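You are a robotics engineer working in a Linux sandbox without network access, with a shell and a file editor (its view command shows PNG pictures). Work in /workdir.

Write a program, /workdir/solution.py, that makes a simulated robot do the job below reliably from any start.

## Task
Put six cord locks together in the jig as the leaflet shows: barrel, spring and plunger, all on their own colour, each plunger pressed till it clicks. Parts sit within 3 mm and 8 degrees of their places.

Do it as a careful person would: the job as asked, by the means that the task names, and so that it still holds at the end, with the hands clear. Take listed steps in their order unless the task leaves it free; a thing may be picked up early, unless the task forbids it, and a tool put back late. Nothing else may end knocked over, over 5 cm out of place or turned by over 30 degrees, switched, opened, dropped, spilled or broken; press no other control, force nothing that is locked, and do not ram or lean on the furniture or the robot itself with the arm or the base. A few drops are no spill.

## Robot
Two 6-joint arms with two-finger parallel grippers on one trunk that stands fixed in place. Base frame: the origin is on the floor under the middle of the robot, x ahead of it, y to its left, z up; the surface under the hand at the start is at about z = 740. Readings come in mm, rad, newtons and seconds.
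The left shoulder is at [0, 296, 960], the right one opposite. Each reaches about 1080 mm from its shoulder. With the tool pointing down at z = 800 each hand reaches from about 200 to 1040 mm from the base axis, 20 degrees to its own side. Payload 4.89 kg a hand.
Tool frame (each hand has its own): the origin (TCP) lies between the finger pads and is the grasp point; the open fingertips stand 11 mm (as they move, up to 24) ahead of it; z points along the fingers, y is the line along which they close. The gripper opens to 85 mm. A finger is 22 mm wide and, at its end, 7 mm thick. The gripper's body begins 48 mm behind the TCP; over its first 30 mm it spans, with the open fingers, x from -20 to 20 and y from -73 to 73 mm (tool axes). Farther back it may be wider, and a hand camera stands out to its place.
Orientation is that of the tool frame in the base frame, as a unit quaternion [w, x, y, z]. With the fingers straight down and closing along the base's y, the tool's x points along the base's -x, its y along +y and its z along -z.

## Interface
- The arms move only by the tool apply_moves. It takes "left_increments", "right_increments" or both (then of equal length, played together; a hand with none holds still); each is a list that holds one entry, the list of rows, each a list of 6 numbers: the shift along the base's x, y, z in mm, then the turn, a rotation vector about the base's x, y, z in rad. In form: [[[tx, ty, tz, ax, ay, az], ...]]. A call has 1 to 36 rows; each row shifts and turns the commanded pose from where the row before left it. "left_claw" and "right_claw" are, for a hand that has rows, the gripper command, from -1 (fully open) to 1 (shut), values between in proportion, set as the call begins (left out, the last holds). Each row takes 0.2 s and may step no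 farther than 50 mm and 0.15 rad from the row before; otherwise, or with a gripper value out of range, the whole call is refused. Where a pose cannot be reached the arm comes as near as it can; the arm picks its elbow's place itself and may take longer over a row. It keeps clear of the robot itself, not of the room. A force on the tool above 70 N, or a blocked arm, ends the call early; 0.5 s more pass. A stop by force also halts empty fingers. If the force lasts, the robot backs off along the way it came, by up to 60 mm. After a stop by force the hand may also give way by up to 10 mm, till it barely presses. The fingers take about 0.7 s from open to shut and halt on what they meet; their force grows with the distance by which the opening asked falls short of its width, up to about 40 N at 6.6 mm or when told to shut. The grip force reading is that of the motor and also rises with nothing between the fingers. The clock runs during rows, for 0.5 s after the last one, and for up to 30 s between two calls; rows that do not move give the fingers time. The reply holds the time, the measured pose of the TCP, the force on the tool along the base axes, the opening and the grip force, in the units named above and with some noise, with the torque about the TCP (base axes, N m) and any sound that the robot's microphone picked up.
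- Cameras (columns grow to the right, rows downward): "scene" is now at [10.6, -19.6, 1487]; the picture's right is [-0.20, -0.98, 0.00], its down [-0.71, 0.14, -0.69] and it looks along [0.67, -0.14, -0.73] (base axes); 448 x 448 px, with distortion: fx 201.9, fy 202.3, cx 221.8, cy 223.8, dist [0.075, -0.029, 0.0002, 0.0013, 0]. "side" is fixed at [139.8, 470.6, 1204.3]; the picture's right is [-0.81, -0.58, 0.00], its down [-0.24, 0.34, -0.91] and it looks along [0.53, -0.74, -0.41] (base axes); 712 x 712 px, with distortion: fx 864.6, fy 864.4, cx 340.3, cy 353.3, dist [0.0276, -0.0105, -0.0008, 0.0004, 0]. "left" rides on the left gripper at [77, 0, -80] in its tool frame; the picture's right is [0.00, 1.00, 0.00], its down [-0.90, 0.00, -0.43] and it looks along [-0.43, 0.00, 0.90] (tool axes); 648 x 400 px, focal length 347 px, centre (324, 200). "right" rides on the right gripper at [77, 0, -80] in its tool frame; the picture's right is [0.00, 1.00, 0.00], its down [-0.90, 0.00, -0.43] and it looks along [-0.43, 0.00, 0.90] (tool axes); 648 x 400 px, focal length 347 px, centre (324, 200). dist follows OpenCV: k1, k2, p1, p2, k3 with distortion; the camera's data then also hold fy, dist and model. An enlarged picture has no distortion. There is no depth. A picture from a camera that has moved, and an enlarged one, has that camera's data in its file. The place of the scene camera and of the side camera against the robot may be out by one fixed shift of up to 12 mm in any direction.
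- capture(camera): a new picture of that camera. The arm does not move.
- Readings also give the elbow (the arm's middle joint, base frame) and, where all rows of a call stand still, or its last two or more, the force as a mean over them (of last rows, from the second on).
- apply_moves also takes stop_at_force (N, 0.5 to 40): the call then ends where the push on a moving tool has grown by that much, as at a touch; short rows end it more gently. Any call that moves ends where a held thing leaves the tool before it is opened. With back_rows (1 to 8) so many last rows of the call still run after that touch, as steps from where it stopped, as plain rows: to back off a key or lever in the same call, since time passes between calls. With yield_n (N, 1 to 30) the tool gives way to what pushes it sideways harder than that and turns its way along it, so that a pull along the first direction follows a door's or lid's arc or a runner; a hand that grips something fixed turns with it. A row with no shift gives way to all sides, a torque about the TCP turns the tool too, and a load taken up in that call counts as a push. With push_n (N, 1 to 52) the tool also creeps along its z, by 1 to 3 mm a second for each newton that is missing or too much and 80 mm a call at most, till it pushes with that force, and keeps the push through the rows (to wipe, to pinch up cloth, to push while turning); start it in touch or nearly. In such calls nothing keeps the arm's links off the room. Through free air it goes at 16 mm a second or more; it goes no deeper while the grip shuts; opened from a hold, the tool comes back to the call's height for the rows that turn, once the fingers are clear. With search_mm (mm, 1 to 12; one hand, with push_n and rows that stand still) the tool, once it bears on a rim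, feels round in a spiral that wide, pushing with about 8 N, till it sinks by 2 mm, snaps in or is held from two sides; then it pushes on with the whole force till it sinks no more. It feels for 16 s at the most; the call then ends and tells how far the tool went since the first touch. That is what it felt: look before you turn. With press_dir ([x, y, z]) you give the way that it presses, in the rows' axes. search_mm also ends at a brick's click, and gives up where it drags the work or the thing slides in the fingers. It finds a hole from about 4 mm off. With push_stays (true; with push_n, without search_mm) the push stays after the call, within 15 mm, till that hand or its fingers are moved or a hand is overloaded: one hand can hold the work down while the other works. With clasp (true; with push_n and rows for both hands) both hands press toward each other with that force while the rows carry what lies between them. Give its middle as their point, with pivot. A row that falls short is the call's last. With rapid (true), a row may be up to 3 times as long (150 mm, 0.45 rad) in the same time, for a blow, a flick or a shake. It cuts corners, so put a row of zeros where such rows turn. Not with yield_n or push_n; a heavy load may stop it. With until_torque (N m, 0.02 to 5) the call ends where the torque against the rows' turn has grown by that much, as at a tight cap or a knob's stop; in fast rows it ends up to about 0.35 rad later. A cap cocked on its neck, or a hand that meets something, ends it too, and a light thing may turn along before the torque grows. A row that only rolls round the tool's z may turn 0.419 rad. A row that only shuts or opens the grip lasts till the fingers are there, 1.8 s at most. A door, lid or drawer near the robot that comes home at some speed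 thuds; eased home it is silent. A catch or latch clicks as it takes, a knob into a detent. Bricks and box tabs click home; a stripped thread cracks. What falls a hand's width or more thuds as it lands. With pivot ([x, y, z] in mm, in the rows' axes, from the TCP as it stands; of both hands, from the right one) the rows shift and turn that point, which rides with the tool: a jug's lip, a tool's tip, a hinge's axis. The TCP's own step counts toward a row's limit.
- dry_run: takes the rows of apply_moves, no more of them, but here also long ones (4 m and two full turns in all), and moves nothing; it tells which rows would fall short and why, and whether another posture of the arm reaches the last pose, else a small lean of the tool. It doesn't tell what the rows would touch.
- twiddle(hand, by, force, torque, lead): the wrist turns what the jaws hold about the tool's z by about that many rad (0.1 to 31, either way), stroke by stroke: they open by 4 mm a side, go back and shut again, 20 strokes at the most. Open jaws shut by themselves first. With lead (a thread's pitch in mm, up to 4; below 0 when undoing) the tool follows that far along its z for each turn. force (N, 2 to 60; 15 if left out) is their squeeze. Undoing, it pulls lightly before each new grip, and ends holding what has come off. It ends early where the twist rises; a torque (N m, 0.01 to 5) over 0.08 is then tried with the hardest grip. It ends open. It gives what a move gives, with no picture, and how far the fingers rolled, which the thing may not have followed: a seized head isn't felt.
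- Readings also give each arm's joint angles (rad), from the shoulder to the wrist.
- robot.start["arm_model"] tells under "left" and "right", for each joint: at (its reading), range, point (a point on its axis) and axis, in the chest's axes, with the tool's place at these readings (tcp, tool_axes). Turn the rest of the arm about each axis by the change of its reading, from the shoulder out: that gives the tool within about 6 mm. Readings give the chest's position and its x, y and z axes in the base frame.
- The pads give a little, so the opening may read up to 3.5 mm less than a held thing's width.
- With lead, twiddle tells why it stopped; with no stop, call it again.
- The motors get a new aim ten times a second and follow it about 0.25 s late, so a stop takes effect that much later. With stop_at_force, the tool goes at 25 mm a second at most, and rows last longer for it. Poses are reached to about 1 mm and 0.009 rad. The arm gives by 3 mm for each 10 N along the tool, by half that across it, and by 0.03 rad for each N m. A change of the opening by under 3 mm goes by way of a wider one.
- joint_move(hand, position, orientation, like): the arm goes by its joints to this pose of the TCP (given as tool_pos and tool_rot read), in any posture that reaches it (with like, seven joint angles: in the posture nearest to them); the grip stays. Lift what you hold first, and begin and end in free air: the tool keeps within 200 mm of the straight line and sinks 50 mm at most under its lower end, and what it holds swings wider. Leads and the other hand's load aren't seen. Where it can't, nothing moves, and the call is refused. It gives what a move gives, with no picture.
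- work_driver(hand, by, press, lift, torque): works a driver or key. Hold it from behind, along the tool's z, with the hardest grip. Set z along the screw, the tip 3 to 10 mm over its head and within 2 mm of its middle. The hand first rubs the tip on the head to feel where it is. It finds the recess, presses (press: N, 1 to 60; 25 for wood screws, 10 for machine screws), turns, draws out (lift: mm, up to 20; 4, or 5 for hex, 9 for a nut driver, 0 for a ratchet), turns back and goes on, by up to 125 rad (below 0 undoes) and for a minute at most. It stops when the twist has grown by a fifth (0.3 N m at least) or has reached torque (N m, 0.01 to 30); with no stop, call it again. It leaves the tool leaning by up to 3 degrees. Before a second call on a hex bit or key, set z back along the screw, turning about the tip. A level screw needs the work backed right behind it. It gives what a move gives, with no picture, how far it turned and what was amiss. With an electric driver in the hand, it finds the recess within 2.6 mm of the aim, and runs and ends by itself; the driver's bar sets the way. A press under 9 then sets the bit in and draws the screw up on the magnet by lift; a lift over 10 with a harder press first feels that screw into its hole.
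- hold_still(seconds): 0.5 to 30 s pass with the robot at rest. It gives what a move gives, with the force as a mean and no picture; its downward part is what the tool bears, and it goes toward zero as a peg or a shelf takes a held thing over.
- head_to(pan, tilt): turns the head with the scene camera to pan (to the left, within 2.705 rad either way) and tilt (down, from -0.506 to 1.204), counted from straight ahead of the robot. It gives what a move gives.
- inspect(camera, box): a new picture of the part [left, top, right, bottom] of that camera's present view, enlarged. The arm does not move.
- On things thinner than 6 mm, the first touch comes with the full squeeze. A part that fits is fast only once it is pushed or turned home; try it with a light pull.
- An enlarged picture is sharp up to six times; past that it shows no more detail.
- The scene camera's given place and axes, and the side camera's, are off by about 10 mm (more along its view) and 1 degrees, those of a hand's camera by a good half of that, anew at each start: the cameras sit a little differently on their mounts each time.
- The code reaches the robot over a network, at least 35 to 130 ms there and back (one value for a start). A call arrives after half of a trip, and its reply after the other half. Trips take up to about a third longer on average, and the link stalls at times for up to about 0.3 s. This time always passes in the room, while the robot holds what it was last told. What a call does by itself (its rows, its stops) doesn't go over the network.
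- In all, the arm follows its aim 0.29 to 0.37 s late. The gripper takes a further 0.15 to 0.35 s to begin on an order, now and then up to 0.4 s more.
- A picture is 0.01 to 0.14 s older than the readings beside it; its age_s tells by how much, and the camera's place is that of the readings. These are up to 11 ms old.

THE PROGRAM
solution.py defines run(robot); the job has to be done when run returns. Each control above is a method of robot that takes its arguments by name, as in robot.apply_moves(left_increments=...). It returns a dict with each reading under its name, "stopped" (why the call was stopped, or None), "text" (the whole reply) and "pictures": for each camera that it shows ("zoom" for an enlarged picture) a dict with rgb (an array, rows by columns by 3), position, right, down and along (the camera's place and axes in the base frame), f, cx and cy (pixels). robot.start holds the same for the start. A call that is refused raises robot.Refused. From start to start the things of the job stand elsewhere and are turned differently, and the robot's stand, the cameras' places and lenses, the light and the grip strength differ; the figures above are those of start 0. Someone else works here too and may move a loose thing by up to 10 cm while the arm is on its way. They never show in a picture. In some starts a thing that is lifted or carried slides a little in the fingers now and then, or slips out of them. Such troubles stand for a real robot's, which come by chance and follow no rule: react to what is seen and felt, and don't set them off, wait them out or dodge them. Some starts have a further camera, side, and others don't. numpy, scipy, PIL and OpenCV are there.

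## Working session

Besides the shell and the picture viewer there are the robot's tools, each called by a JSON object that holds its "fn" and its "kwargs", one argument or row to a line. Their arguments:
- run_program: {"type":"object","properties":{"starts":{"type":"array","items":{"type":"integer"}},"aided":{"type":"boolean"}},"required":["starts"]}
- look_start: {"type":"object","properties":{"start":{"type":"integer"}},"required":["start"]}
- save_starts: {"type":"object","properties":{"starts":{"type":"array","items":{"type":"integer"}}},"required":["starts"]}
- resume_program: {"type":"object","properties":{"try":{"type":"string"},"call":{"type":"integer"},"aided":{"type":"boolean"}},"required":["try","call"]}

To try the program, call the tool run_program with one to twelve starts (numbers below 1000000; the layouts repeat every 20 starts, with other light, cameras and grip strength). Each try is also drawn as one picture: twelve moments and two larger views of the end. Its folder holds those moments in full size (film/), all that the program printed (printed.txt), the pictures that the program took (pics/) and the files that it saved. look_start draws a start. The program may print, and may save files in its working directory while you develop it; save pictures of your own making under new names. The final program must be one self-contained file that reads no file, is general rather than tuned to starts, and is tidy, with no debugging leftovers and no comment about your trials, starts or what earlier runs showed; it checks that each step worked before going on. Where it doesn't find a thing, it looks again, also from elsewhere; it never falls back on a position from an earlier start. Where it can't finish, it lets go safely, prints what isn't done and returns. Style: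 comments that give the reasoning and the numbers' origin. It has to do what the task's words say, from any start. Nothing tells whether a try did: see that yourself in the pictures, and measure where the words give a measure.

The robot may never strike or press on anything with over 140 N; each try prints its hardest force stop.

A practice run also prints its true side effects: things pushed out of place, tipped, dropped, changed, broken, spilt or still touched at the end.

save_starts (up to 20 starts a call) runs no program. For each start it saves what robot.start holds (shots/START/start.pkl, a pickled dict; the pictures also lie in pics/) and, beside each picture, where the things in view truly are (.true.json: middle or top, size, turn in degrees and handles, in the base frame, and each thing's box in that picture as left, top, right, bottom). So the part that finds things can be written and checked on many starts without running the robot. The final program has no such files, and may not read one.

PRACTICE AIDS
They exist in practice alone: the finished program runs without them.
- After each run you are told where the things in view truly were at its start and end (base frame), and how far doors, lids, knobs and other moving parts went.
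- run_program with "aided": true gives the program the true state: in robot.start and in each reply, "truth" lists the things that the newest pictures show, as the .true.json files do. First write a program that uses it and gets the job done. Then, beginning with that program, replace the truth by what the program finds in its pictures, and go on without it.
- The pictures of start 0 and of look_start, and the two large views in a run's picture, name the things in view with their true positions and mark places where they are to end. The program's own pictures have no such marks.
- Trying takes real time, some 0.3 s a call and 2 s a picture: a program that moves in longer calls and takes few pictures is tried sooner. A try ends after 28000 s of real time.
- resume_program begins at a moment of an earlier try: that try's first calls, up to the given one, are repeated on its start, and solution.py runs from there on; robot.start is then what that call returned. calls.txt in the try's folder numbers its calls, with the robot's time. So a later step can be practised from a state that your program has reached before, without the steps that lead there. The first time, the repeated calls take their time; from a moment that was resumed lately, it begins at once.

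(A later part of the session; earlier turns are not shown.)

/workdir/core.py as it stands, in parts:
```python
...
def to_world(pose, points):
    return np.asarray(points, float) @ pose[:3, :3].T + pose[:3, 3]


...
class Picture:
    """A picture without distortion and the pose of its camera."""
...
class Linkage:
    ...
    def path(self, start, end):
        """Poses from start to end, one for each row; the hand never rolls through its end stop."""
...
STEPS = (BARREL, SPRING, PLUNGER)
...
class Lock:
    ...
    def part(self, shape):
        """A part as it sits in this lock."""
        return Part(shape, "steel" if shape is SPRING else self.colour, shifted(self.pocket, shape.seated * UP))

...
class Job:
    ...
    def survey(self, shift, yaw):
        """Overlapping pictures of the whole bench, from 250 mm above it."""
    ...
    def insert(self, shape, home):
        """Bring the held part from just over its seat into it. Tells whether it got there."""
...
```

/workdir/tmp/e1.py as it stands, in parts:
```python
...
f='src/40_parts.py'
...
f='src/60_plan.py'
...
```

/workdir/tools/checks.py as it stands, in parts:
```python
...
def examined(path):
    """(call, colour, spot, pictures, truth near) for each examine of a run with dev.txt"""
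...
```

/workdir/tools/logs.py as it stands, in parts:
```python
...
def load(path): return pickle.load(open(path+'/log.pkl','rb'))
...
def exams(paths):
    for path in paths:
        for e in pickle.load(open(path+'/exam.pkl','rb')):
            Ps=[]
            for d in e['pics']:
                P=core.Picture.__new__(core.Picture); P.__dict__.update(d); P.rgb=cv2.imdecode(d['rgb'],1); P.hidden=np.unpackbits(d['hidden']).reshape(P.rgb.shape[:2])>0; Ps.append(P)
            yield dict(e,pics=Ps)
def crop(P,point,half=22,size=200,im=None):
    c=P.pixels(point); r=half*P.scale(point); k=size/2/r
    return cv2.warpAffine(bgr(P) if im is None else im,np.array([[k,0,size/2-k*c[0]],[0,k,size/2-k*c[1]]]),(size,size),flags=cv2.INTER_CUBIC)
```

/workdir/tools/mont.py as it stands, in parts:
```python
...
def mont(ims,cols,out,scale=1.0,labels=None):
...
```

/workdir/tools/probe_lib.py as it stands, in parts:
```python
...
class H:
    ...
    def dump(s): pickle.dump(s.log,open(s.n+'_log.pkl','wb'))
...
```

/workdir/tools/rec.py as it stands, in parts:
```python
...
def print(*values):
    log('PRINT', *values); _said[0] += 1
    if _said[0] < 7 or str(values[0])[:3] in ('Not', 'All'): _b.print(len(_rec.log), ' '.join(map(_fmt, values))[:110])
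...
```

{"fn": "run_program", "kwargs": {
  "starts": [100,101],
  "aided": true
}}

```text
start 100: the program ran to its end; ended at 602 s after 343 calls; force stops 0; side effects: none; picture: runs/019_start100/film.png
truly, at the start (base frame, mm): lock barrel middle [642.0, -355.0, 758.0], turned -97.0 degrees; barrel spring middle [563.0, -320.0, 750.0], turned 96.0 degrees; lock barrel middle [640.0, -119.0, 758.0], turned 32.0 degrees; barrel spring middle [803.0, -114.0, 750.0], turned -146.0 degrees; lock barrel middle [611.0, 123.0, 758.0], turned -105.0 degrees; barrel spring middle [884.0, -288.0, 750.0], turned 89.0 degrees; lock barrel middle [533.0, -212.0, 758.0], turned 79.0 degrees; barrel spring middle [867.0, -115.0, 750.0], turned 60.0 degrees; lock barrel middle [549.0, -26.0, 758.0], turned 32.0 degrees; barrel spring middle [708.0, -115.0, 750.0], turned 7.0 degrees; lock barrel middle [534.0, -75.0, 758.0], turned 174.0 degrees; barrel spring middle [721.0, -361.0, 750.0], turned -30.0 degrees; oval plunger middle [841.0, -295.0, 754.0], turned 102.0 degrees; oval plunger middle [596.0, -332.0, 754.0], turned 76.0 degrees; oval plunger middle [770.0, -407.0, 758.0], turned 10.0 degrees; oval plunger middle [527.0, -417.0, 754.0], turned -166.0 degrees
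truly, at the end (base frame, mm): lock barrel middle [773.0, -193.0, 774.0], turned -87.0 degrees; barrel spring middle [563.0, -320.0, 750.0], turned 96.0 degrees; lock barrel middle [822.0, -137.0, 750.0], turned -33.0 degrees; barrel spring middle [803.0, -114.0, 750.0], turned -147.0 degrees; lock barrel middle [771.0, -282.0, 764.0], turned -90.0 degrees; barrel spring middle [884.0, -288.0, 750.0], turned 89.0 degrees; lock barrel middle [738.0, -216.0, 774.0], turned 93.0 degrees; barrel spring middle [867.0, -115.0, 750.0], turned 60.0 degrees; lock barrel middle [727.0, -164.0, 774.0], turned 87.0 degrees; barrel spring middle [708.0, -115.0, 750.0], turned 7.0 degrees; lock barrel middle [511.0, -137.0, 758.0], turned 174.0 degrees; barrel spring middle [721.0, -361.0, 750.0], turned -30.0 degrees; oval plunger middle [841.0, -295.0, 754.0], turned 102.0 degrees; oval plunger middle [596.0, -332.0, 754.0], turned 76.0 degrees; oval plunger middle [786.0, -438.0, 752.0], turned 26.0 degrees; oval plunger middle [699.0, -342.0, 748.0], turned -82.0 degrees
137 missed the black barrel is not in the fingers

start 101: the program ran to its end; ended at 632 s after 355 calls; force stops 0; side effects: none; picture: runs/019_start101/film.png
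truly, at the start (base frame, mm): lock barrel middle [887.0, 68.0, 758.0], turned 105.0 degrees; barrel spring middle [706.0, -124.0, 750.0], turned 96.0 degrees; lock barrel middle [566.0, -115.0, 758.0], turned 157.0 degrees; barrel spring middle [847.0, -184.0, 750.0], turned 177.0 degrees; lock barrel middle [555.0, -59.0, 758.0], turned 101.0 degrees; barrel spring middle [818.0, -336.0, 750.0], turned -107.0 degrees; lock barrel middle [653.0, -123.0, 758.0], turned 120.0 degrees; barrel spring middle [528.0, -314.0, 750.0], turned 109.0 degrees; lock barrel middle [756.0, -27.0, 762.0], turned 128.0 degrees; barrel spring middle [842.0, 31.0, 750.0], turned -40.0 degrees; lock barrel middle [680.0, -242.0, 758.0], turned -136.0 degrees; barrel spring middle [842.0, -291.0, 750.0], turned 93.0 degrees; oval plunger middle [818.0, -230.0, 754.0], turned -30.0 degrees; oval plunger middle [520.0, -395.0, 754.0], turned -26.0 degrees; oval plunger middle [573.0, -333.0, 754.0], turned 78.0 degrees; oval plunger middle [624.0, -328.0, 754.0], turned 96.0 degrees
truly, at the end (base frame, mm): lock barrel middle [887.0, 68.0, 758.0], turned 105.0 degrees; barrel spring middle [694.0, -128.0, 745.0], turned 114.0 degrees; lock barrel middle [719.0, -230.0, 764.0], turned -91.0 degrees; barrel spring middle [847.0, -184.0, 750.0], turned 177.0 degrees; lock barrel middle [718.0, -236.0, 800.0], turned 74.0 degrees; barrel spring middle [818.0, -336.0, 750.0], turned -107.0 degrees; lock barrel middle [740.0, -259.0, 766.0], turned 99.0 degrees; barrel spring middle [528.0, -314.0, 750.0], turned 109.0 degrees; lock barrel middle [771.0, -230.0, 764.0], turned 90.0 degrees; barrel spring middle [842.0, 31.0, 750.0], turned -40.0 degrees; lock barrel middle [716.0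, -105.0, 750.0], turned -149.0 degrees; barrel spring middle [846.0, -289.0, 750.0], turned 105.0 degrees; oval plunger middle [818.0, -230.0, 754.0], turned -30.0 degrees; oval plunger middle [520.0, -395.0, 754.0], turned -26.0 degrees; oval plunger middle [773.0, -205.0, 764.0], turned -91.0 degrees; oval plunger middle [828.0, -301.0, 748.0], turned -24.0 degrees
```

{"fn": "run_program", "kwargs": {
  "starts": [102,104,106,107,112,116,117,118,119,125],
  "aided": true
}}

```text
start 102: the program ran to its end; ended at 645 s after 375 calls; force stops 0; side effects: none; picture: runs/020_start102/film.png
truly, at the start (base frame, mm): lock barrel middle [799.0, -39.0, 758.0], turned -105.0 degrees; barrel spring middle [754.0, -339.0, 750.0], turned 45.0 degrees; lock barrel middle [492.0, -92.0, 758.0], turned 168.0 degrees; barrel spring middle [787.0, -127.0, 750.0], turned -40.0 degrees; lock barrel middle [573.0, -108.0, 758.0], turned 177.0 degrees; barrel spring middle [471.0, -189.0, 750.0], turned -100.0 degrees; lock barrel middle [834.0, 82.0, 758.0], turned 70.0 degrees; barrel spring middle [495.0, -395.0, 750.0], turned 115.0 degrees; lock barrel middle [780.0, 69.0, 758.0], turned 31.0 degrees; barrel spring middle [578.0, -324.0, 750.0], turned -27.0 degrees; lock barrel middle [723.0, -10.0, 762.0], turned 156.0 degrees; barrel spring middle [616.0, -138.0, 750.0], turned 133.0 degrees; oval plunger middle [804.0, -223.0, 754.0], turned -165.0 degrees; oval plunger middle [699.0, -340.0, 754.0], turned 93.0 degrees; oval plunger middle [642.0, -333.0, 754.0], turned 170.0 degrees; oval plunger middle [499.0, -334.0, 754.0], turned -43.0 degrees
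truly, at the end (base frame, mm): lock barrel middle [616.0, -204.0, 754.0], turned -8.0 degrees; barrel spring middle [754.0, -339.0, 750.0], turned 45.0 degrees; lock barrel middle [721.0, -230.0, 764.0], turned 90.0 degrees; barrel spring middle [787.0, -127.0, 750.0], turned -40.0 degrees; lock barrel middle [703.0, -119.0, 752.0], turned -162.0 degrees; barrel spring middle [471.0, -189.0, 750.0], turned -100.0 degrees; lock barrel middle [834.0, 82.0, 758.0], turned 70.0 degrees; barrel spring middle [495.0, -395.0, 750.0], turned 115.0 degrees; lock barrel middle [677.0, -247.0, 766.0], turned 18.0 degrees; barrel spring middle [578.0, -324.0, 750.0], turned -27.0 degrees; lock barrel middle [678.0, -176.0, 766.0], turned 37.0 degrees; barrel spring middle [616.0, -138.0, 750.0], turned 133.0 degrees; oval plunger middle [804.0, -223.0, 754.0], turned -165.0 degrees; oval plunger middle [694.0, -223.0, 770.0], turned 90.0 degrees; oval plunger middle [642.0, -333.0, 754.0], turned 170.0 degrees; oval plunger middle [716.0, -264.0, 770.0], turned -74.0 degrees

start 104: the program ran to its end; ended at 621 s after 355 calls; force stops 0; side effects: none; picture: runs/020_start104/film.png
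truly, at the start (base frame, mm): lock barrel middle [488.0, 163.0, 758.0], turned -56.0 degrees; barrel spring middle [757.0, -171.0, 750.0], turned -102.0 degrees; lock barrel middle [475.0, 16.0, 758.0], turned -112.0 degrees; barrel spring middle [673.0, -95.0, 750.0], turned -163.0 degrees; lock barrel middle [466.0, -61.0, 758.0], turned 10.0 degrees; barrel spring middle [770.0, -390.0, 750.0], turned -37.0 degrees; lock barrel middle [624.0, 163.0, 758.0], turned 111.0 degrees; barrel spring middle [545.0, -280.0, 750.0], turned -39.0 degrees; lock barrel middle [416.0, -88.0, 758.0], turned -90.0 degrees; barrel spring middle [687.0, -284.0, 750.0], turned 124.0 degrees; lock barrel middle [780.0, -217.0, 758.0], turned -178.0 degrees; barrel spring middle [464.0, -360.0, 750.0], turned 135.0 degrees; oval plunger middle [427.0, -349.0, 754.0], turned 142.0 degrees; oval plunger middle [731.0, -269.0, 754.0], turned 48.0 degrees; oval plunger middle [532.0, -383.0, 758.0], turned -101.0 degrees; oval plunger middle [427.0, -244.0, 754.0], turned 103.0 degrees
truly, at the end (base frame, mm): lock barrel middle [614.0, -124.0, 768.0], turned -78.0 degrees; barrel spring middle [757.0, -171.0, 750.0], turned -102.0 degrees; lock barrel middle [602.0, -146.0, 774.0], turned -72.0 degrees; barrel spring middle [673.0, -95.0, 750.0], turned -163.0 degrees; lock barrel middle [639.0, -208.0, 766.0], turned 16.0 degrees; barrel spring middle [770.0, -390.0, 750.0], turned -37.0 degrees; lock barrel middle [654.0, -245.0, 774.0], turned 95.0 degrees; barrel spring middle [545.0, -280.0, 750.0], turned -39.0 degrees; lock barrel middle [619.0, -180.0, 764.0], turned -91.0 degrees; barrel spring middle [687.0, -284.0, 750.0], turned 124.0 degrees; lock barrel middle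 [619.0, -232.0, 764.0], turned -89.0 degrees; barrel spring middle [464.0, -360.0, 750.0], turned 135.0 degrees; oval plunger middle [676.0, -230.0, 759.0], turned 113.0 degrees; oval plunger middle [731.0, -269.0, 754.0], turned 48.0 degrees; oval plunger middle [532.0, -383.0, 758.0], turned -101.0 degrees; oval plunger middle [602.0, -295.0, 748.0], turned -142.0 degrees

start 106: the program ran to its end; ended at 789 s after 444 calls; force stops 0; side effects: none; picture: runs/020_start106/film.png
truly, at the start (base frame, mm): lock barrel middle [847.0, 16.0, 758.0], turned 22.0 degrees; barrel spring middle [872.0, -290.0, 750.0], turned 112.0 degrees; lock barrel middle [661.0, -166.0, 758.0], turned 57.0 degrees; barrel spring middle [527.0, -231.0, 750.0], turned 114.0 degrees; lock barrel middle [676.0, -107.0, 762.0], turned 150.0 degrees; barrel spring middle [841.0, -192.0, 750.0], turned -152.0 degrees; lock barrel middle [608.0, 72.0, 758.0], turned 167.0 degrees; barrel spring middle [706.0, -384.0, 750.0], turned 38.0 degrees; lock barrel middle [677.0, -319.0, 758.0], turned -10.0 degrees; barrel spring middle [827.0, -360.0, 750.0], turned 177.0 degrees; lock barrel middle [823.0, 66.0, 758.0], turned -10.0 degrees; barrel spring middle [592.0, -411.0, 750.0], turned 49.0 degrees; oval plunger middle [802.0, -453.0, 758.0], turned -149.0 degrees; oval plunger middle [576.0, -518.0, 754.0], turned 105.0 degrees; oval plunger middle [727.0, -518.0, 758.0], turned -154.0 degrees; oval plunger middle [865.0, -549.0, 754.0], turned 140.0 degrees
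truly, at the end (base frame, mm): lock barrel middle [774.0, 73.0, 758.0], turned 20.0 degrees; barrel spring middle [646.0, -156.0, 745.0], turned -46.0 degrees; lock barrel middle [771.0, -280.0, 764.0], turned 90.0 degrees; barrel spring middle [741.0, -175.0, 745.0], turned 168.0 degrees; lock barrel middle [719.0, -332.0, 764.0], turned 92.0 degrees; barrel spring middle [672.0, -237.0, 745.0], turned -156.0 degrees; lock barrel middle [719.0, -228.0, 764.0], turned 90.0 degrees; barrel spring middle [704.0, -395.0, 745.0], turned -24.0 degrees; lock barrel middle [719.0, -280.0, 764.0], turned -90.0 degrees; barrel spring middle [827.0, -360.0, 750.0], turned 177.0 degrees; lock barrel middle [771.0, -332.0, 764.0], turned 91.0 degrees; barrel spring middle [641.0, -351.0, 745.0], turned -81.0 degrees; oval plunger middle [756.0, -304.0, 764.0], turned -36.0 degrees; oval plunger middle [576.0, -518.0, 754.0], turned 105.0 degrees; oval plunger middle [733.0, -309.0, 767.0], turned -145.0 degrees; oval plunger middle [865.0, -549.0, 754.0], turned 140.0 degrees
220 missed the red barrel is not in the fingers

start 107: the program ran to its end; ended at 679 s after 387 calls; force stops 0; side effects: none; picture: runs/020_start107/film.png
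truly, at the start (base frame, mm): lock barrel middle [706.0, -105.0, 758.0], turned 177.0 degrees; barrel spring middle [556.0, -314.0, 750.0], turned -75.0 degrees; lock barrel middle [435.0, -116.0, 758.0], turned -71.0 degrees; barrel spring middle [404.0, -165.0, 750.0], turned 143.0 degrees; lock barrel middle [504.0, -49.0, 762.0], turned 169.0 degrees; barrel spring middle [406.0, -51.0, 750.0], turned -39.0 degrees; lock barrel middle [415.0, 5.0, 758.0], turned -180.0 degrees; barrel spring middle [681.0, -146.0, 750.0], turned 6.0 degrees; lock barrel middle [650.0, 103.0, 758.0], turned -106.0 degrees; barrel spring middle [545.0, -129.0, 750.0], turned 160.0 degrees; lock barrel middle [494.0, 64.0, 762.0], turned -11.0 degrees; barrel spring middle [513.0, -129.0, 750.0], turned -46.0 degrees; oval plunger middle [699.0, -251.0, 754.0], turned -129.0 degrees; oval plunger middle [704.0, -493.0, 754.0], turned -27.0 degrees; oval plunger middle [419.0, -357.0, 754.0], turned 140.0 degrees; oval plunger middle [665.0, -338.0, 754.0], turned -35.0 degrees
truly, at the end (base frame, mm): lock barrel middle [563.0, -230.0, 767.0], turned 106.0 degrees; barrel spring middle [556.0, -314.0, 750.0], turned -75.0 degrees; lock barrel middle [589.0, -169.0, 774.0], turned -89.0 degrees; barrel spring middle [404.0, -165.0, 750.0], turned 143.0 degrees; lock barrel middle [587.0, -293.0, 766.0], turned 37.0 degrees; barrel spring middle [406.0, -51.0, 750.0], turned -39.0 degrees; lock barrel middle [426.0, 85.0, 758.0], turned -180.0 degrees; barrel spring middle [681.0, -146.0, 750.0], turned 6.0 degrees; lock barrel middle [650.0, 103.0, 758.0], turned -106.0 degrees; barrel spring middle [545.0, -129.0, 750.0], turned 160.0 degrees; lock barrel middle [516.0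, -286.0, 750.0], turned 22.0 degrees; barrel spring middle [513.0, -129.0, 750.0], turned -46.0 degrees; oval plunger middle [557.0, -287.0, 770.0], turned -90.0 degrees; oval plunger middle [704.0, -493.0, 754.0], turned -27.0 degrees; oval plunger middle [419.0, -357.0, 754.0], turned 140.0 degrees; oval plunger middle [665.0, -338.0, 754.0], turned -35.0 degrees
276 missed the red barrel is no longer where it was

start 112: the program ran to its end; ended at 556 s after 325 calls; force stops 0; side effects: none; picture: runs/020_start112/film.png
truly, at the start (base frame, mm): lock barrel middle [836.0, -186.0, 758.0], turned -34.0 degrees; barrel spring middle [664.0, -297.0, 750.0], turned 159.0 degrees; lock barrel middle [716.0, -76.0, 762.0], turned -33.0 degrees; barrel spring middle [583.0, -191.0, 750.0], turned 134.0 degrees; lock barrel middle [645.0, -87.0, 762.0], turned -79.0 degrees; barrel spring middle [663.0, -174.0, 750.0], turned -114.0 degrees; lock barrel middle [535.0, -126.0, 758.0], turned 49.0 degrees; barrel spring middle [574.0, -140.0, 750.0], turned 165.0 degrees; lock barrel middle [623.0, 81.0, 758.0], turned -98.0 degrees; barrel spring middle [623.0, -389.0, 750.0], turned -151.0 degrees; lock barrel middle [541.0, -354.0, 758.0], turned 30.0 degrees; barrel spring middle [518.0, -393.0, 750.0], turned 172.0 degrees; oval plunger middle [588.0, -387.0, 754.0], turned -91.0 degrees; oval plunger middle [524.0, -446.0, 754.0], turned -10.0 degrees; oval plunger middle [528.0, -245.0, 754.0], turned -10.0 degrees; oval plunger middle [541.0, -294.0, 754.0], turned -149.0 degrees
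truly, at the end (base frame, mm): lock barrel middle [758.0, -309.0, 774.0], turned -101.0 degrees; barrel spring middle [664.0, -297.0, 750.0], turned 159.0 degrees; lock barrel middle [719.0, -280.0, 764.0], turned -89.0 degrees; barrel spring middle [583.0, -191.0, 750.0], turned 134.0 degrees; lock barrel middle [707.0, -35.0, 762.0], turned -74.0 degrees; barrel spring middle [663.0, -174.0, 750.0], turned -114.0 degrees; lock barrel middle [784.0, -289.0, 766.0], turned 70.0 degrees; barrel spring middle [574.0, -140.0, 750.0], turned 165.0 degrees; lock barrel middle [780.0, -498.0, 762.0], turned -88.0 degrees; barrel spring middle [623.0, -389.0, 750.0], turned -151.0 degrees; lock barrel middle [719.0, -332.0, 764.0], turned 90.0 degrees; barrel spring middle [518.0, -393.0, 750.0], turned 172.0 degrees; oval plunger middle [588.0, -387.0, 754.0], turned -91.0 degrees; oval plunger middle [757.0, -338.0, 770.0], turned -90.0 degrees; oval plunger middle [528.0, -245.0, 754.0], turned -10.0 degrees; oval plunger middle [541.0, -294.0, 754.0], turned -149.0 degrees
181 missed the black barrel is not in the fingers

start 116: the program ran to its end; ended at 836 s after 475 calls; force stops 0; side effects: none; picture: runs/020_start116/film.png
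truly, at the start (base frame, mm): lock barrel middle [647.0, 56.0, 762.0], turned -169.0 degrees; barrel spring middle [787.0, -142.0, 750.0], turned -25.0 degrees; lock barrel middle [475.0, -18.0, 758.0], turned 107.0 degrees; barrel spring middle [797.0, -258.0, 750.0], turned -55.0 degrees; lock barrel middle [490.0, -184.0, 758.0], turned -80.0 degrees; barrel spring middle [481.0, -268.0, 750.0], turned 151.0 degrees; lock barrel middle [840.0, 86.0, 758.0], turned 17.0 degrees; barrel spring middle [477.0, -67.0, 750.0], turned -167.0 degrees; lock barrel middle [520.0, 145.0, 758.0], turned 133.0 degrees; barrel spring middle [564.0, -84.0, 750.0], turned 51.0 degrees; lock barrel middle [817.0, 40.0, 758.0], turned -53.0 degrees; barrel spring middle [493.0, 94.0, 750.0], turned -154.0 degrees; oval plunger middle [626.0, -119.0, 754.0], turned 158.0 degrees; oval plunger middle [833.0, -142.0, 754.0], turned 39.0 degrees; oval plunger middle [823.0, -202.0, 754.0], turned -118.0 degrees; oval plunger middle [708.0, -443.0, 758.0], turned -33.0 degrees
truly, at the end (base frame, mm): lock barrel middle [669.0, -128.0, 764.0], turned -92.0 degrees; barrel spring middle [698.0, -196.0, 766.0], turned 88.0 degrees; lock barrel middle [520.0, -63.0, 758.0], turned 108.0 degrees; barrel spring middle [726.0, -150.0, 766.0], turned 178.0 degrees; lock barrel middle [669.0, -232.0, 764.0], turned -89.0 degrees; barrel spring middle [653.0, -124.0, 766.0], turned 29.0 degrees; lock barrel middle [721.0, -128.0, 764.0], turned 90.0 degrees; barrel spring middle [477.0, -67.0, 750.0], turned -167.0 degrees; lock barrel middle [669.0, -180.0, 764.0], turned 90.0 degrees; barrel spring middle [564.0, -84.0, 750.0], turned 51.0 degrees; lock barrel middle [721.0, -232.0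, 764.0], turned -89.0 degrees; barrel spring middle [716.0, -80.0, 745.0], turned 169.0 degrees; oval plunger middle [691.0, -111.0, 770.0], turned 95.0 degrees; oval plunger middle [742.0, -142.0, 770.0], turned 95.0 degrees; oval plunger middle [619.0, -186.0, 748.0], turned 32.0 degrees; oval plunger middle [708.0, -443.0, 758.0], turned -33.0 degrees
204 missed the blue barrel is not in the fingers

start 117: the program ran to its end; ended at 585 s after 320 calls; force stops 0; side effects: none; picture: runs/020_start117/film.png
truly, at the start (base frame, mm): lock barrel middle [747.0, -46.0, 762.0], turned -50.0 degrees; barrel spring middle [504.0, -440.0, 750.0], turned 45.0 degrees; lock barrel middle [465.0, -279.0, 758.0], turned -140.0 degrees; barrel spring middle [811.0, -311.0, 750.0], turned -37.0 degrees; lock barrel middle [619.0, -164.0, 758.0], turned 128.0 degrees; barrel spring middle [476.0, -341.0, 750.0], turned 155.0 degrees; lock barrel middle [750.0, 1.0, 762.0], turned -5.0 degrees; barrel spring middle [566.0, -383.0, 750.0], turned -43.0 degrees; lock barrel middle [716.0, 69.0, 758.0], turned -89.0 degrees; barrel spring middle [476.0, -221.0, 750.0], turned 98.0 degrees; lock barrel middle [600.0, -100.0, 762.0], turned -51.0 degrees; barrel spring middle [771.0, -295.0, 750.0], turned 16.0 degrees; oval plunger middle [518.0, -384.0, 754.0], turned -50.0 degrees; oval plunger middle [673.0, -412.0, 754.0], turned 139.0 degrees; oval plunger middle [787.0, -395.0, 754.0], turned -17.0 degrees; oval plunger middle [660.0, -461.0, 758.0], turned 169.0 degrees
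truly, at the end (base frame, mm): lock barrel middle [727.0, -306.0, 774.0], turned -105.0 degrees; barrel spring middle [504.0, -440.0, 750.0], turned 45.0 degrees; lock barrel middle [674.0, -307.0, 774.0], turned -73.0 degrees; barrel spring middle [811.0, -311.0, 750.0], turned -37.0 degrees; lock barrel middle [655.0, -215.0, 774.0], turned 91.0 degrees; barrel spring middle [476.0, -341.0, 750.0], turned 155.0 degrees; lock barrel middle [685.0, -251.0, 774.0], turned -89.0 degrees; barrel spring middle [566.0, -383.0, 750.0], turned -43.0 degrees; lock barrel middle [625.0, -279.0, 758.0], turned 83.0 degrees; barrel spring middle [476.0, -221.0, 750.0], turned 98.0 degrees; lock barrel middle [600.0, -100.0, 762.0], turned -51.0 degrees; barrel spring middle [771.0, -295.0, 750.0], turned 16.0 degrees; oval plunger middle [518.0, -384.0, 754.0], turned -50.0 degrees; oval plunger middle [680.0, -485.0, 752.0], turned 167.0 degrees; oval plunger middle [787.0, -395.0, 754.0], turned -17.0 degrees; oval plunger middle [657.0, -460.0, 758.0], turned 171.0 degrees

start 118: the program ran to its end; ended at 562 s after 325 calls; force stops 0; side effects: none; picture: runs/020_start118/film.png
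truly, at the start (base frame, mm): lock barrel middle [483.0, -101.0, 758.0], turned -153.0 degrees; barrel spring middle [685.0, -143.0, 750.0], turned -164.0 degrees; lock barrel middle [579.0, -170.0, 758.0], turned 138.0 degrees; barrel spring middle [567.0, -120.0, 750.0], turned -72.0 degrees; lock barrel middle [579.0, -243.0, 758.0], turned 94.0 degrees; barrel spring middle [523.0, -396.0, 750.0], turned 154.0 degrees; lock barrel middle [796.0, -157.0, 758.0], turned -178.0 degrees; barrel spring middle [429.0, -269.0, 750.0], turned 65.0 degrees; lock barrel middle [592.0, -383.0, 758.0], turned -20.0 degrees; barrel spring middle [412.0, -364.0, 750.0], turned 96.0 degrees; lock barrel middle [667.0, 49.0, 762.0], turned 156.0 degrees; barrel spring middle [452.0, -374.0, 750.0], turned -112.0 degrees; oval plunger middle [441.0, -425.0, 754.0], turned 145.0 degrees; oval plunger middle [784.0, -448.0, 754.0], turned -100.0 degrees; oval plunger middle [774.0, -216.0, 754.0], turned -34.0 degrees; oval plunger middle [747.0, -374.0, 754.0], turned 89.0 degrees
truly, at the end (base frame, mm): lock barrel middle [483.0, -101.0, 758.0], turned -153.0 degrees; barrel spring middle [685.0, -143.0, 750.0], turned -164.0 degrees; lock barrel middle [651.0, -401.0, 750.0], turned 177.0 degrees; barrel spring middle [567.0, -120.0, 750.0], turned -72.0 degrees; lock barrel middle [599.0, -271.0, 774.0], turned 90.0 degrees; barrel spring middle [523.0, -396.0, 750.0], turned 154.0 degrees; lock barrel middle [661.0, -355.0, 774.0], turned -90.0 degrees; barrel spring middle [429.0, -269.0, 750.0], turned 65.0 degrees; lock barrel middle [566.0, -278.0, 750.0], turned -82.0 degrees; barrel spring middle [412.0, -364.0, 750.0], turned 96.0 degrees; lock barrel middle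 [667.0, 49.0, 762.0], turned 156.0 degrees; barrel spring middle [452.0, -374.0, 750.0], turned -112.0 degrees; oval plunger middle [441.0, -425.0, 754.0], turned 145.0 degrees; oval plunger middle [784.0, -448.0, 754.0], turned -100.0 degrees; oval plunger middle [676.0, -279.0, 759.0], turned -74.0 degrees; oval plunger middle [665.0, -228.0, 760.0], turned 90.0 degrees
244 missed the black barrel is no longer where it was

start 119: the program ran to its end; ended at 538 s after 303 calls; force stops 0; side effects: oval plunger on the floor; picture: runs/020_start119/film.png
truly, at the start (base frame, mm): lock barrel middle [864.0, -21.0, 758.0], turned -118.0 degrees; barrel spring middle [646.0, -171.0, 750.0], turned -84.0 degrees; lock barrel middle [581.0, -168.0, 758.0], turned 120.0 degrees; barrel spring middle [852.0, -392.0, 750.0], turned -128.0 degrees; lock barrel middle [833.0, -268.0, 758.0], turned 132.0 degrees; barrel spring middle [875.0, -297.0, 750.0], turned -113.0 degrees; lock barrel middle [674.0, -325.0, 758.0], turned -112.0 degrees; barrel spring middle [582.0, -5.0, 750.0], turned 29.0 degrees; lock barrel middle [635.0, 107.0, 758.0], turned 83.0 degrees; barrel spring middle [545.0, -251.0, 750.0], turned 53.0 degrees; lock barrel middle [821.0, -210.0, 758.0], turned 0.0 degrees; barrel spring middle [734.0, -619.0, 750.0], turned 89.0 degrees; oval plunger middle [549.0, -529.0, 754.0], turned -109.0 degrees; oval plunger middle [773.0, -462.0, 758.0], turned -177.0 degrees; oval plunger middle [901.0, -587.0, 754.0], turned 73.0 degrees; oval plunger middle [522.0, -412.0, 754.0], turned 47.0 degrees
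truly, at the end (base frame, mm): lock barrel middle [746.0, -251.0, 766.0], turned -32.0 degrees; barrel spring middle [646.0, -171.0, 750.0], turned -84.0 degrees; lock barrel middle [771.0, -280.0, 764.0], turned 89.0 degrees; barrel spring middle [852.0, -392.0, 750.0], turned -128.0 degrees; lock barrel middle [771.0, -332.0, 764.0], turned 89.0 degrees; barrel spring middle [875.0, -297.0, 750.0], turned -113.0 degrees; lock barrel middle [757.0, -313.0, 774.0], turned 50.0 degrees; barrel spring middle [582.0, -5.0, 750.0], turned 29.0 degrees; lock barrel middle [742.0, -285.0, 769.0], turned 83.0 degrees; barrel spring middle [545.0, -251.0, 750.0], turned 53.0 degrees; lock barrel middle [832.0, -305.0, 758.0], turned 0.0 degrees; barrel spring middle [734.0, -619.0, 750.0], turned 89.0 degrees; oval plunger middle [549.0, -529.0, 754.0], turned -109.0 degrees; oval plunger middle [773.0, -462.0, 758.0], turned -177.0 degrees; oval plunger middle [901.0, -587.0, 754.0], turned 73.0 degrees; oval plunger middle [1069.0, 248.0, 8.0], turned -146.0 degrees

start 125: the program ran to its end; ended at 633 s after 341 calls; force stops 0; side effects: none; picture: runs/020_start125/film.png
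truly, at the start (base frame, mm): lock barrel middle [560.0, -285.0, 758.0], turned 162.0 degrees; barrel spring middle [540.0, -79.0, 750.0], turned -140.0 degrees; lock barrel middle [485.0, 30.0, 758.0], turned -31.0 degrees; barrel spring middle [485.0, -343.0, 750.0], turned 117.0 degrees; lock barrel middle [603.0, -11.0, 762.0], turned 12.0 degrees; barrel spring middle [729.0, -158.0, 750.0], turned 166.0 degrees; lock barrel middle [661.0, 156.0, 758.0], turned -80.0 degrees; barrel spring middle [751.0, -94.0, 750.0], turned -134.0 degrees; lock barrel middle [468.0, -48.0, 758.0], turned 113.0 degrees; barrel spring middle [562.0, -246.0, 750.0], turned -95.0 degrees; lock barrel middle [706.0, -87.0, 758.0], turned 13.0 degrees; barrel spring middle [467.0, -311.0, 750.0], turned 77.0 degrees; oval plunger middle [639.0, -298.0, 754.0], turned 85.0 degrees; oval plunger middle [567.0, -522.0, 754.0], turned 177.0 degrees; oval plunger middle [774.0, -213.0, 754.0], turned -19.0 degrees; oval plunger middle [464.0, -394.0, 754.0], turned -137.0 degrees
truly, at the end (base frame, mm): lock barrel middle [648.0, -108.0, 774.0], turned 81.0 degrees; barrel spring middle [540.0, -79.0, 750.0], turned -140.0 degrees; lock barrel middle [662.0, -235.0, 766.0], turned -65.0 degrees; barrel spring middle [485.0, -343.0, 750.0], turned 117.0 degrees; lock barrel middle [574.0, -185.0, 750.0], turned 94.0 degrees; barrel spring middle [729.0, -158.0, 750.0], turned 166.0 degrees; lock barrel middle [610.0, -127.0, 765.0], turned -107.0 degrees; barrel spring middle [751.0, -94.0, 750.0], turned -134.0 degrees; lock barrel middle [671.0, -180.0, 764.0], turned 89.0 degrees; barrel spring middle [562.0, -246.0, 750.0], turned -95.0 degrees; lock barrel middle [619.0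, -232.0, 764.0], turned 92.0 degrees; barrel spring middle [467.0, -311.0, 750.0], turned 77.0 degrees; oval plunger middle [639.0, -298.0, 754.0], turned 85.0 degrees; oval plunger middle [567.0, -522.0, 754.0], turned 177.0 degrees; oval plunger middle [774.0, -213.0, 754.0], turned -19.0 degrees; oval plunger middle [676.0, -87.0, 748.0], turned -83.0 degrees
```

```bash
cd /workdir && tail -12 runs/020_start119/dev.txt | cut -c1-150 && cat > tmp/d1.py <<'E'
import sys; sys.path.insert(0,'tools')
from checks import *
E=list(exams(sorted(glob.glob('runs/019_*')+glob.glob('runs/020_*'))))
print(len(E))
ims=[crop(e['pics'][0],np.array(e['truth']['centre']),34,140) for e in E]
mont(ims,11,'tmp/b1.png',labels=['%d t%d z%d'%(i,e['truth']['tilt'],e['truth']['centre'][2]-740) for i,e in enumerate(E)])
E
python3 tmp/d1.py
```

```text
203   confirm red barrel [674.0 -325.0 758.1] t0 y68.1 -> [0.4 -0.0 0.0] 1.00
206   held [0.1 0.0 27.3] 20.00
222 dropped red barrel [674.0 -325.0 758.1] t0 y68.1 [745.0, -309.0, 774.0] 0 81.00
226 pick blue barrel [635.2 107.0 758.2] t0 y82.0 lean [0.0 0.1] hold [0.1 0.0 27.2] 20 34 to blue barrel [744.9 -280.1 820.1] t0 y90.1
229   confirm blue barrel [635.2 107.0 758.2] t0 y82.0 -> [0.0 0.2 -0.0] 0.79
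233   held [-0.5 0.0 26.3] 20.30
249 dropped blue barrel [635.2 107.0 758.2] t0 y82.0 [742.0, -284.0, 769.0] 90 83.00
258 pick red plunger [521.8 -411.9 754.1] t0 y46.9 lean [-0.0 -0.0] hold [-0.0 0.0 28.2] 17 31 to red plunger [744.9 -280.1 820.1] t0 y90.1
261   confirm red plunger [521.8 -411.9 754.1] t0 y46.9 -> [-0.0 -0.1 -0.0] 0.93
265   held [1.1 0.0 27.9] 17.00
268 HEARD thud, thud
273 dropped red plunger [521.8 -411.9 754.1] t0 y46.9 [1069.0, 248.0, 8.0] 84 -146.00
66Traceback (most recent call last):
  File "/workdir/tmp/d1.py", line 5, in <module>
    ims=[crop(e['pics'][0],np.array(e['truth']['centre']),34,140) for e in E]
              ~~~~~~~~~^^^
IndexError: list index out of range
```

View /workdir/tmp/b1.png

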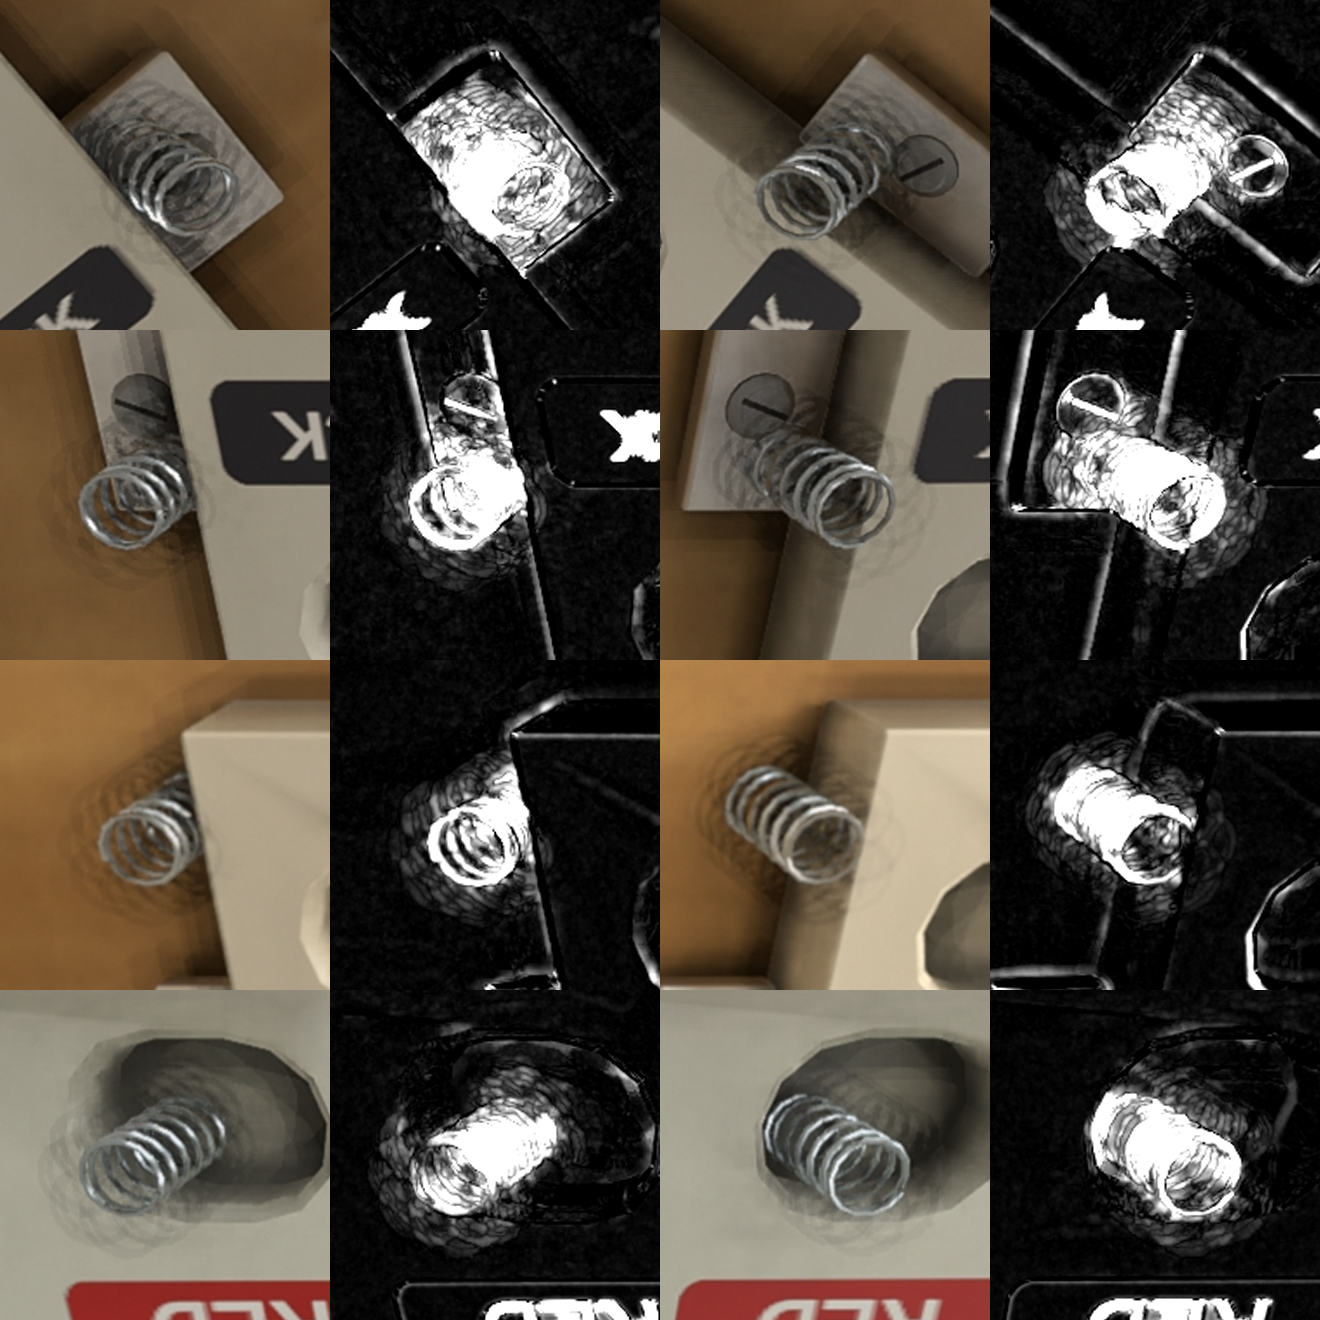

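```bash
cd /workdir && sed -i "s/^E=list(exams(\(.*\)))$/E=[e for e in exams(\1) if len(e['pics'])>1]/" tmp/d1.py && python3 tmp/d1.py
```

```text
65
```

View /workdir/tmp/b1.png

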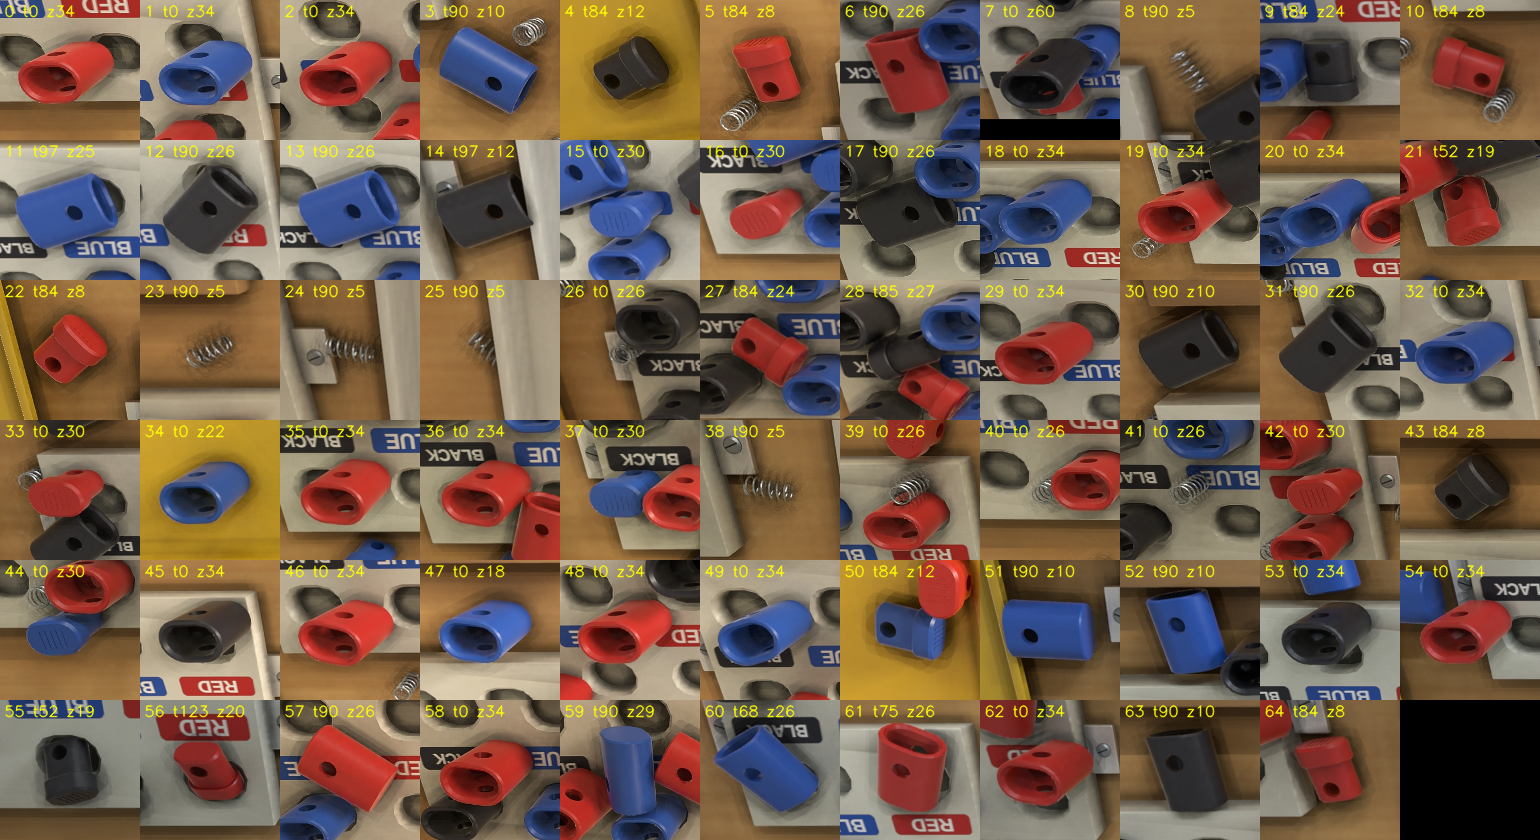

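```bash
cd /workdir
cat > tools/dataset.py <<'E'
"""tmp/set.pkl: examinations with truth. kind: drop / pos / neg"""
from checks import *
def pack(P):
    d=dict(P.__dict__); d['rgb']=cv2.imencode('.png',P.rgb)[1]; d['hidden']=np.packbits(P.hidden); return d
def unpack_pic(d):
    P=core.Picture.__new__(core.Picture); P.__dict__.update(d); P.rgb=cv2.imdecode(d['rgb'],1); P.hidden=np.unpackbits(d['hidden']).reshape(P.rgb.shape[:2])>0; return P
SH={s.name:s for s in core.STEPS}
def cases(f=lambda e:True,file='tmp/set.pkl'):
    for i,e in enumerate(pickle.load(open('/workdir/'+file,'rb'))):
        if f(e): yield dict(e,i=i,pics=[unpack_pic(d) for d in e['pics']])
def hide(pics,seated):
    for P in pics:
        for n,c,pose in seated:
            if n!='spring': P.hide(core.to_world(pose,SH[n].points),1)
if __name__=='__main__':
    out=[]
    for e in exams(sorted(glob.glob('runs/019_*')+glob.glob('runs/020_*'))):
        if len(e['pics'])>1:
            hide(e['pics'],e['seated']); out.append(dict(kind='drop',colour=e['colour'],spot=e['spot'],truth=e['truth'],jig=e['jig'],seated=e['seated'],pics=[pack(P) for P in e['pics']],name='drop'))
    for path in sorted(glob.glob('runs/017_*')+glob.glob('runs/014_*')+glob.glob('runs/020_*')):
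        S={k:pickle.loads(v) for k,v in pickle.load(open(path+'/states.pkl','rb')).items()}
        if not S: continue
        seen=[]; L=load(path)
        for e in examined(path):
            if e['call']>700 and not (path.endswith('17') and e['call']<1320): break
            if len(e['pics'])<2: continue
            if sum(c==e['colour'] and np.linalg.norm(s-e['spot'])<10 for c,s in seen)>=1: continue
            seen.append((e['colour'],e['spot']))
            ks=[k for k in S if k>=e['call']]; s=S[min(ks)] if ks else S[max(S)]
            seated=[] if e['call']<min(S) else [(sh.name,'',core.Lock(*l).part(sh).pose) for l in s['locks'] for sh in core.STEPS[:l[2]]]
            hide(e['pics'],seated)
            T=[t for j in range(e['call']-4,e['call']) for t in L[j][2].get('truth',[]) if np.hypot(*(np.array(t['centre'])-e['spot'])[:2])<24 and (('spring' in t['name'])==(e['colour']=='steel'))]
            T=min(T,key=lambda t:np.hypot(*(np.array(t['centre'])-e['spot'])[:2])) if T else None
            none=e['result'].startswith('None')
            if T is None and not none:
                m=re.match(r'\w+ (\w+) \[(\S+) (\S+) (\S+)\] t(\S+) y(\S+)',e['result']); T=dict(name=m[1],centre=[float(m[k]) for k in (2,3,4)],tilt=float(m[5]),yaw=float(m[6]),guessed=True)
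            if T and not none and e['colour'] in('red','blue') and len(out)%3: continue
            out.append(dict(kind='pos' if T else 'neg',colour=e['colour'],spot=e['spot'],truth=T,jig=s['jig'],seated=seated,pics=[pack(P) for P in e['pics']],name='%s:%d'%(path[5:],e['call']),old=e['result']))
    pickle.dump(out,open('tmp/set.pkl','wb'))
    from collections import Counter; print(Counter((e['kind'],e['colour']) for e in out))
E
PYTHONPATH=tools python3 tools/dataset.py; ls -la tmp/set.pkl
```

```text
Traceback (most recent call last):
  File "/workdir/tools/dataset.py", line 2, in <module>
    from checks import *
  File "/workdir/tools/checks.py", line 1, in <module>
    from logs import *
  File "/workdir/tools/logs.py", line 1, in <module>
    import pickle,sys,glob,cv2,numpy as np
ModuleNotFoundError: No module named 'cv2'
ls: cannot access 'tmp/set.pkl': No such file or directory
```

```bash
cd /workdir && python3 tools/dataset.py; ls -la tmp/set.pkl
```

```text
Counter({('pos', 'steel'): 214, ('pos', 'black'): 109, ('neg', 'black'): 102, ('neg', 'steel'): 62, ('drop', 'red'): 26, ('neg', 'red'): 23, ('drop', 'blue'): 16, ('drop', 'black'): 15, ('pos', 'red'): 12, ('drop', 'steel'): 8, ('pos', 'blue'): 2})
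-rw-r--r-- 1 agent agent 403549045 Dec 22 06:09 tmp/set.pkl
```

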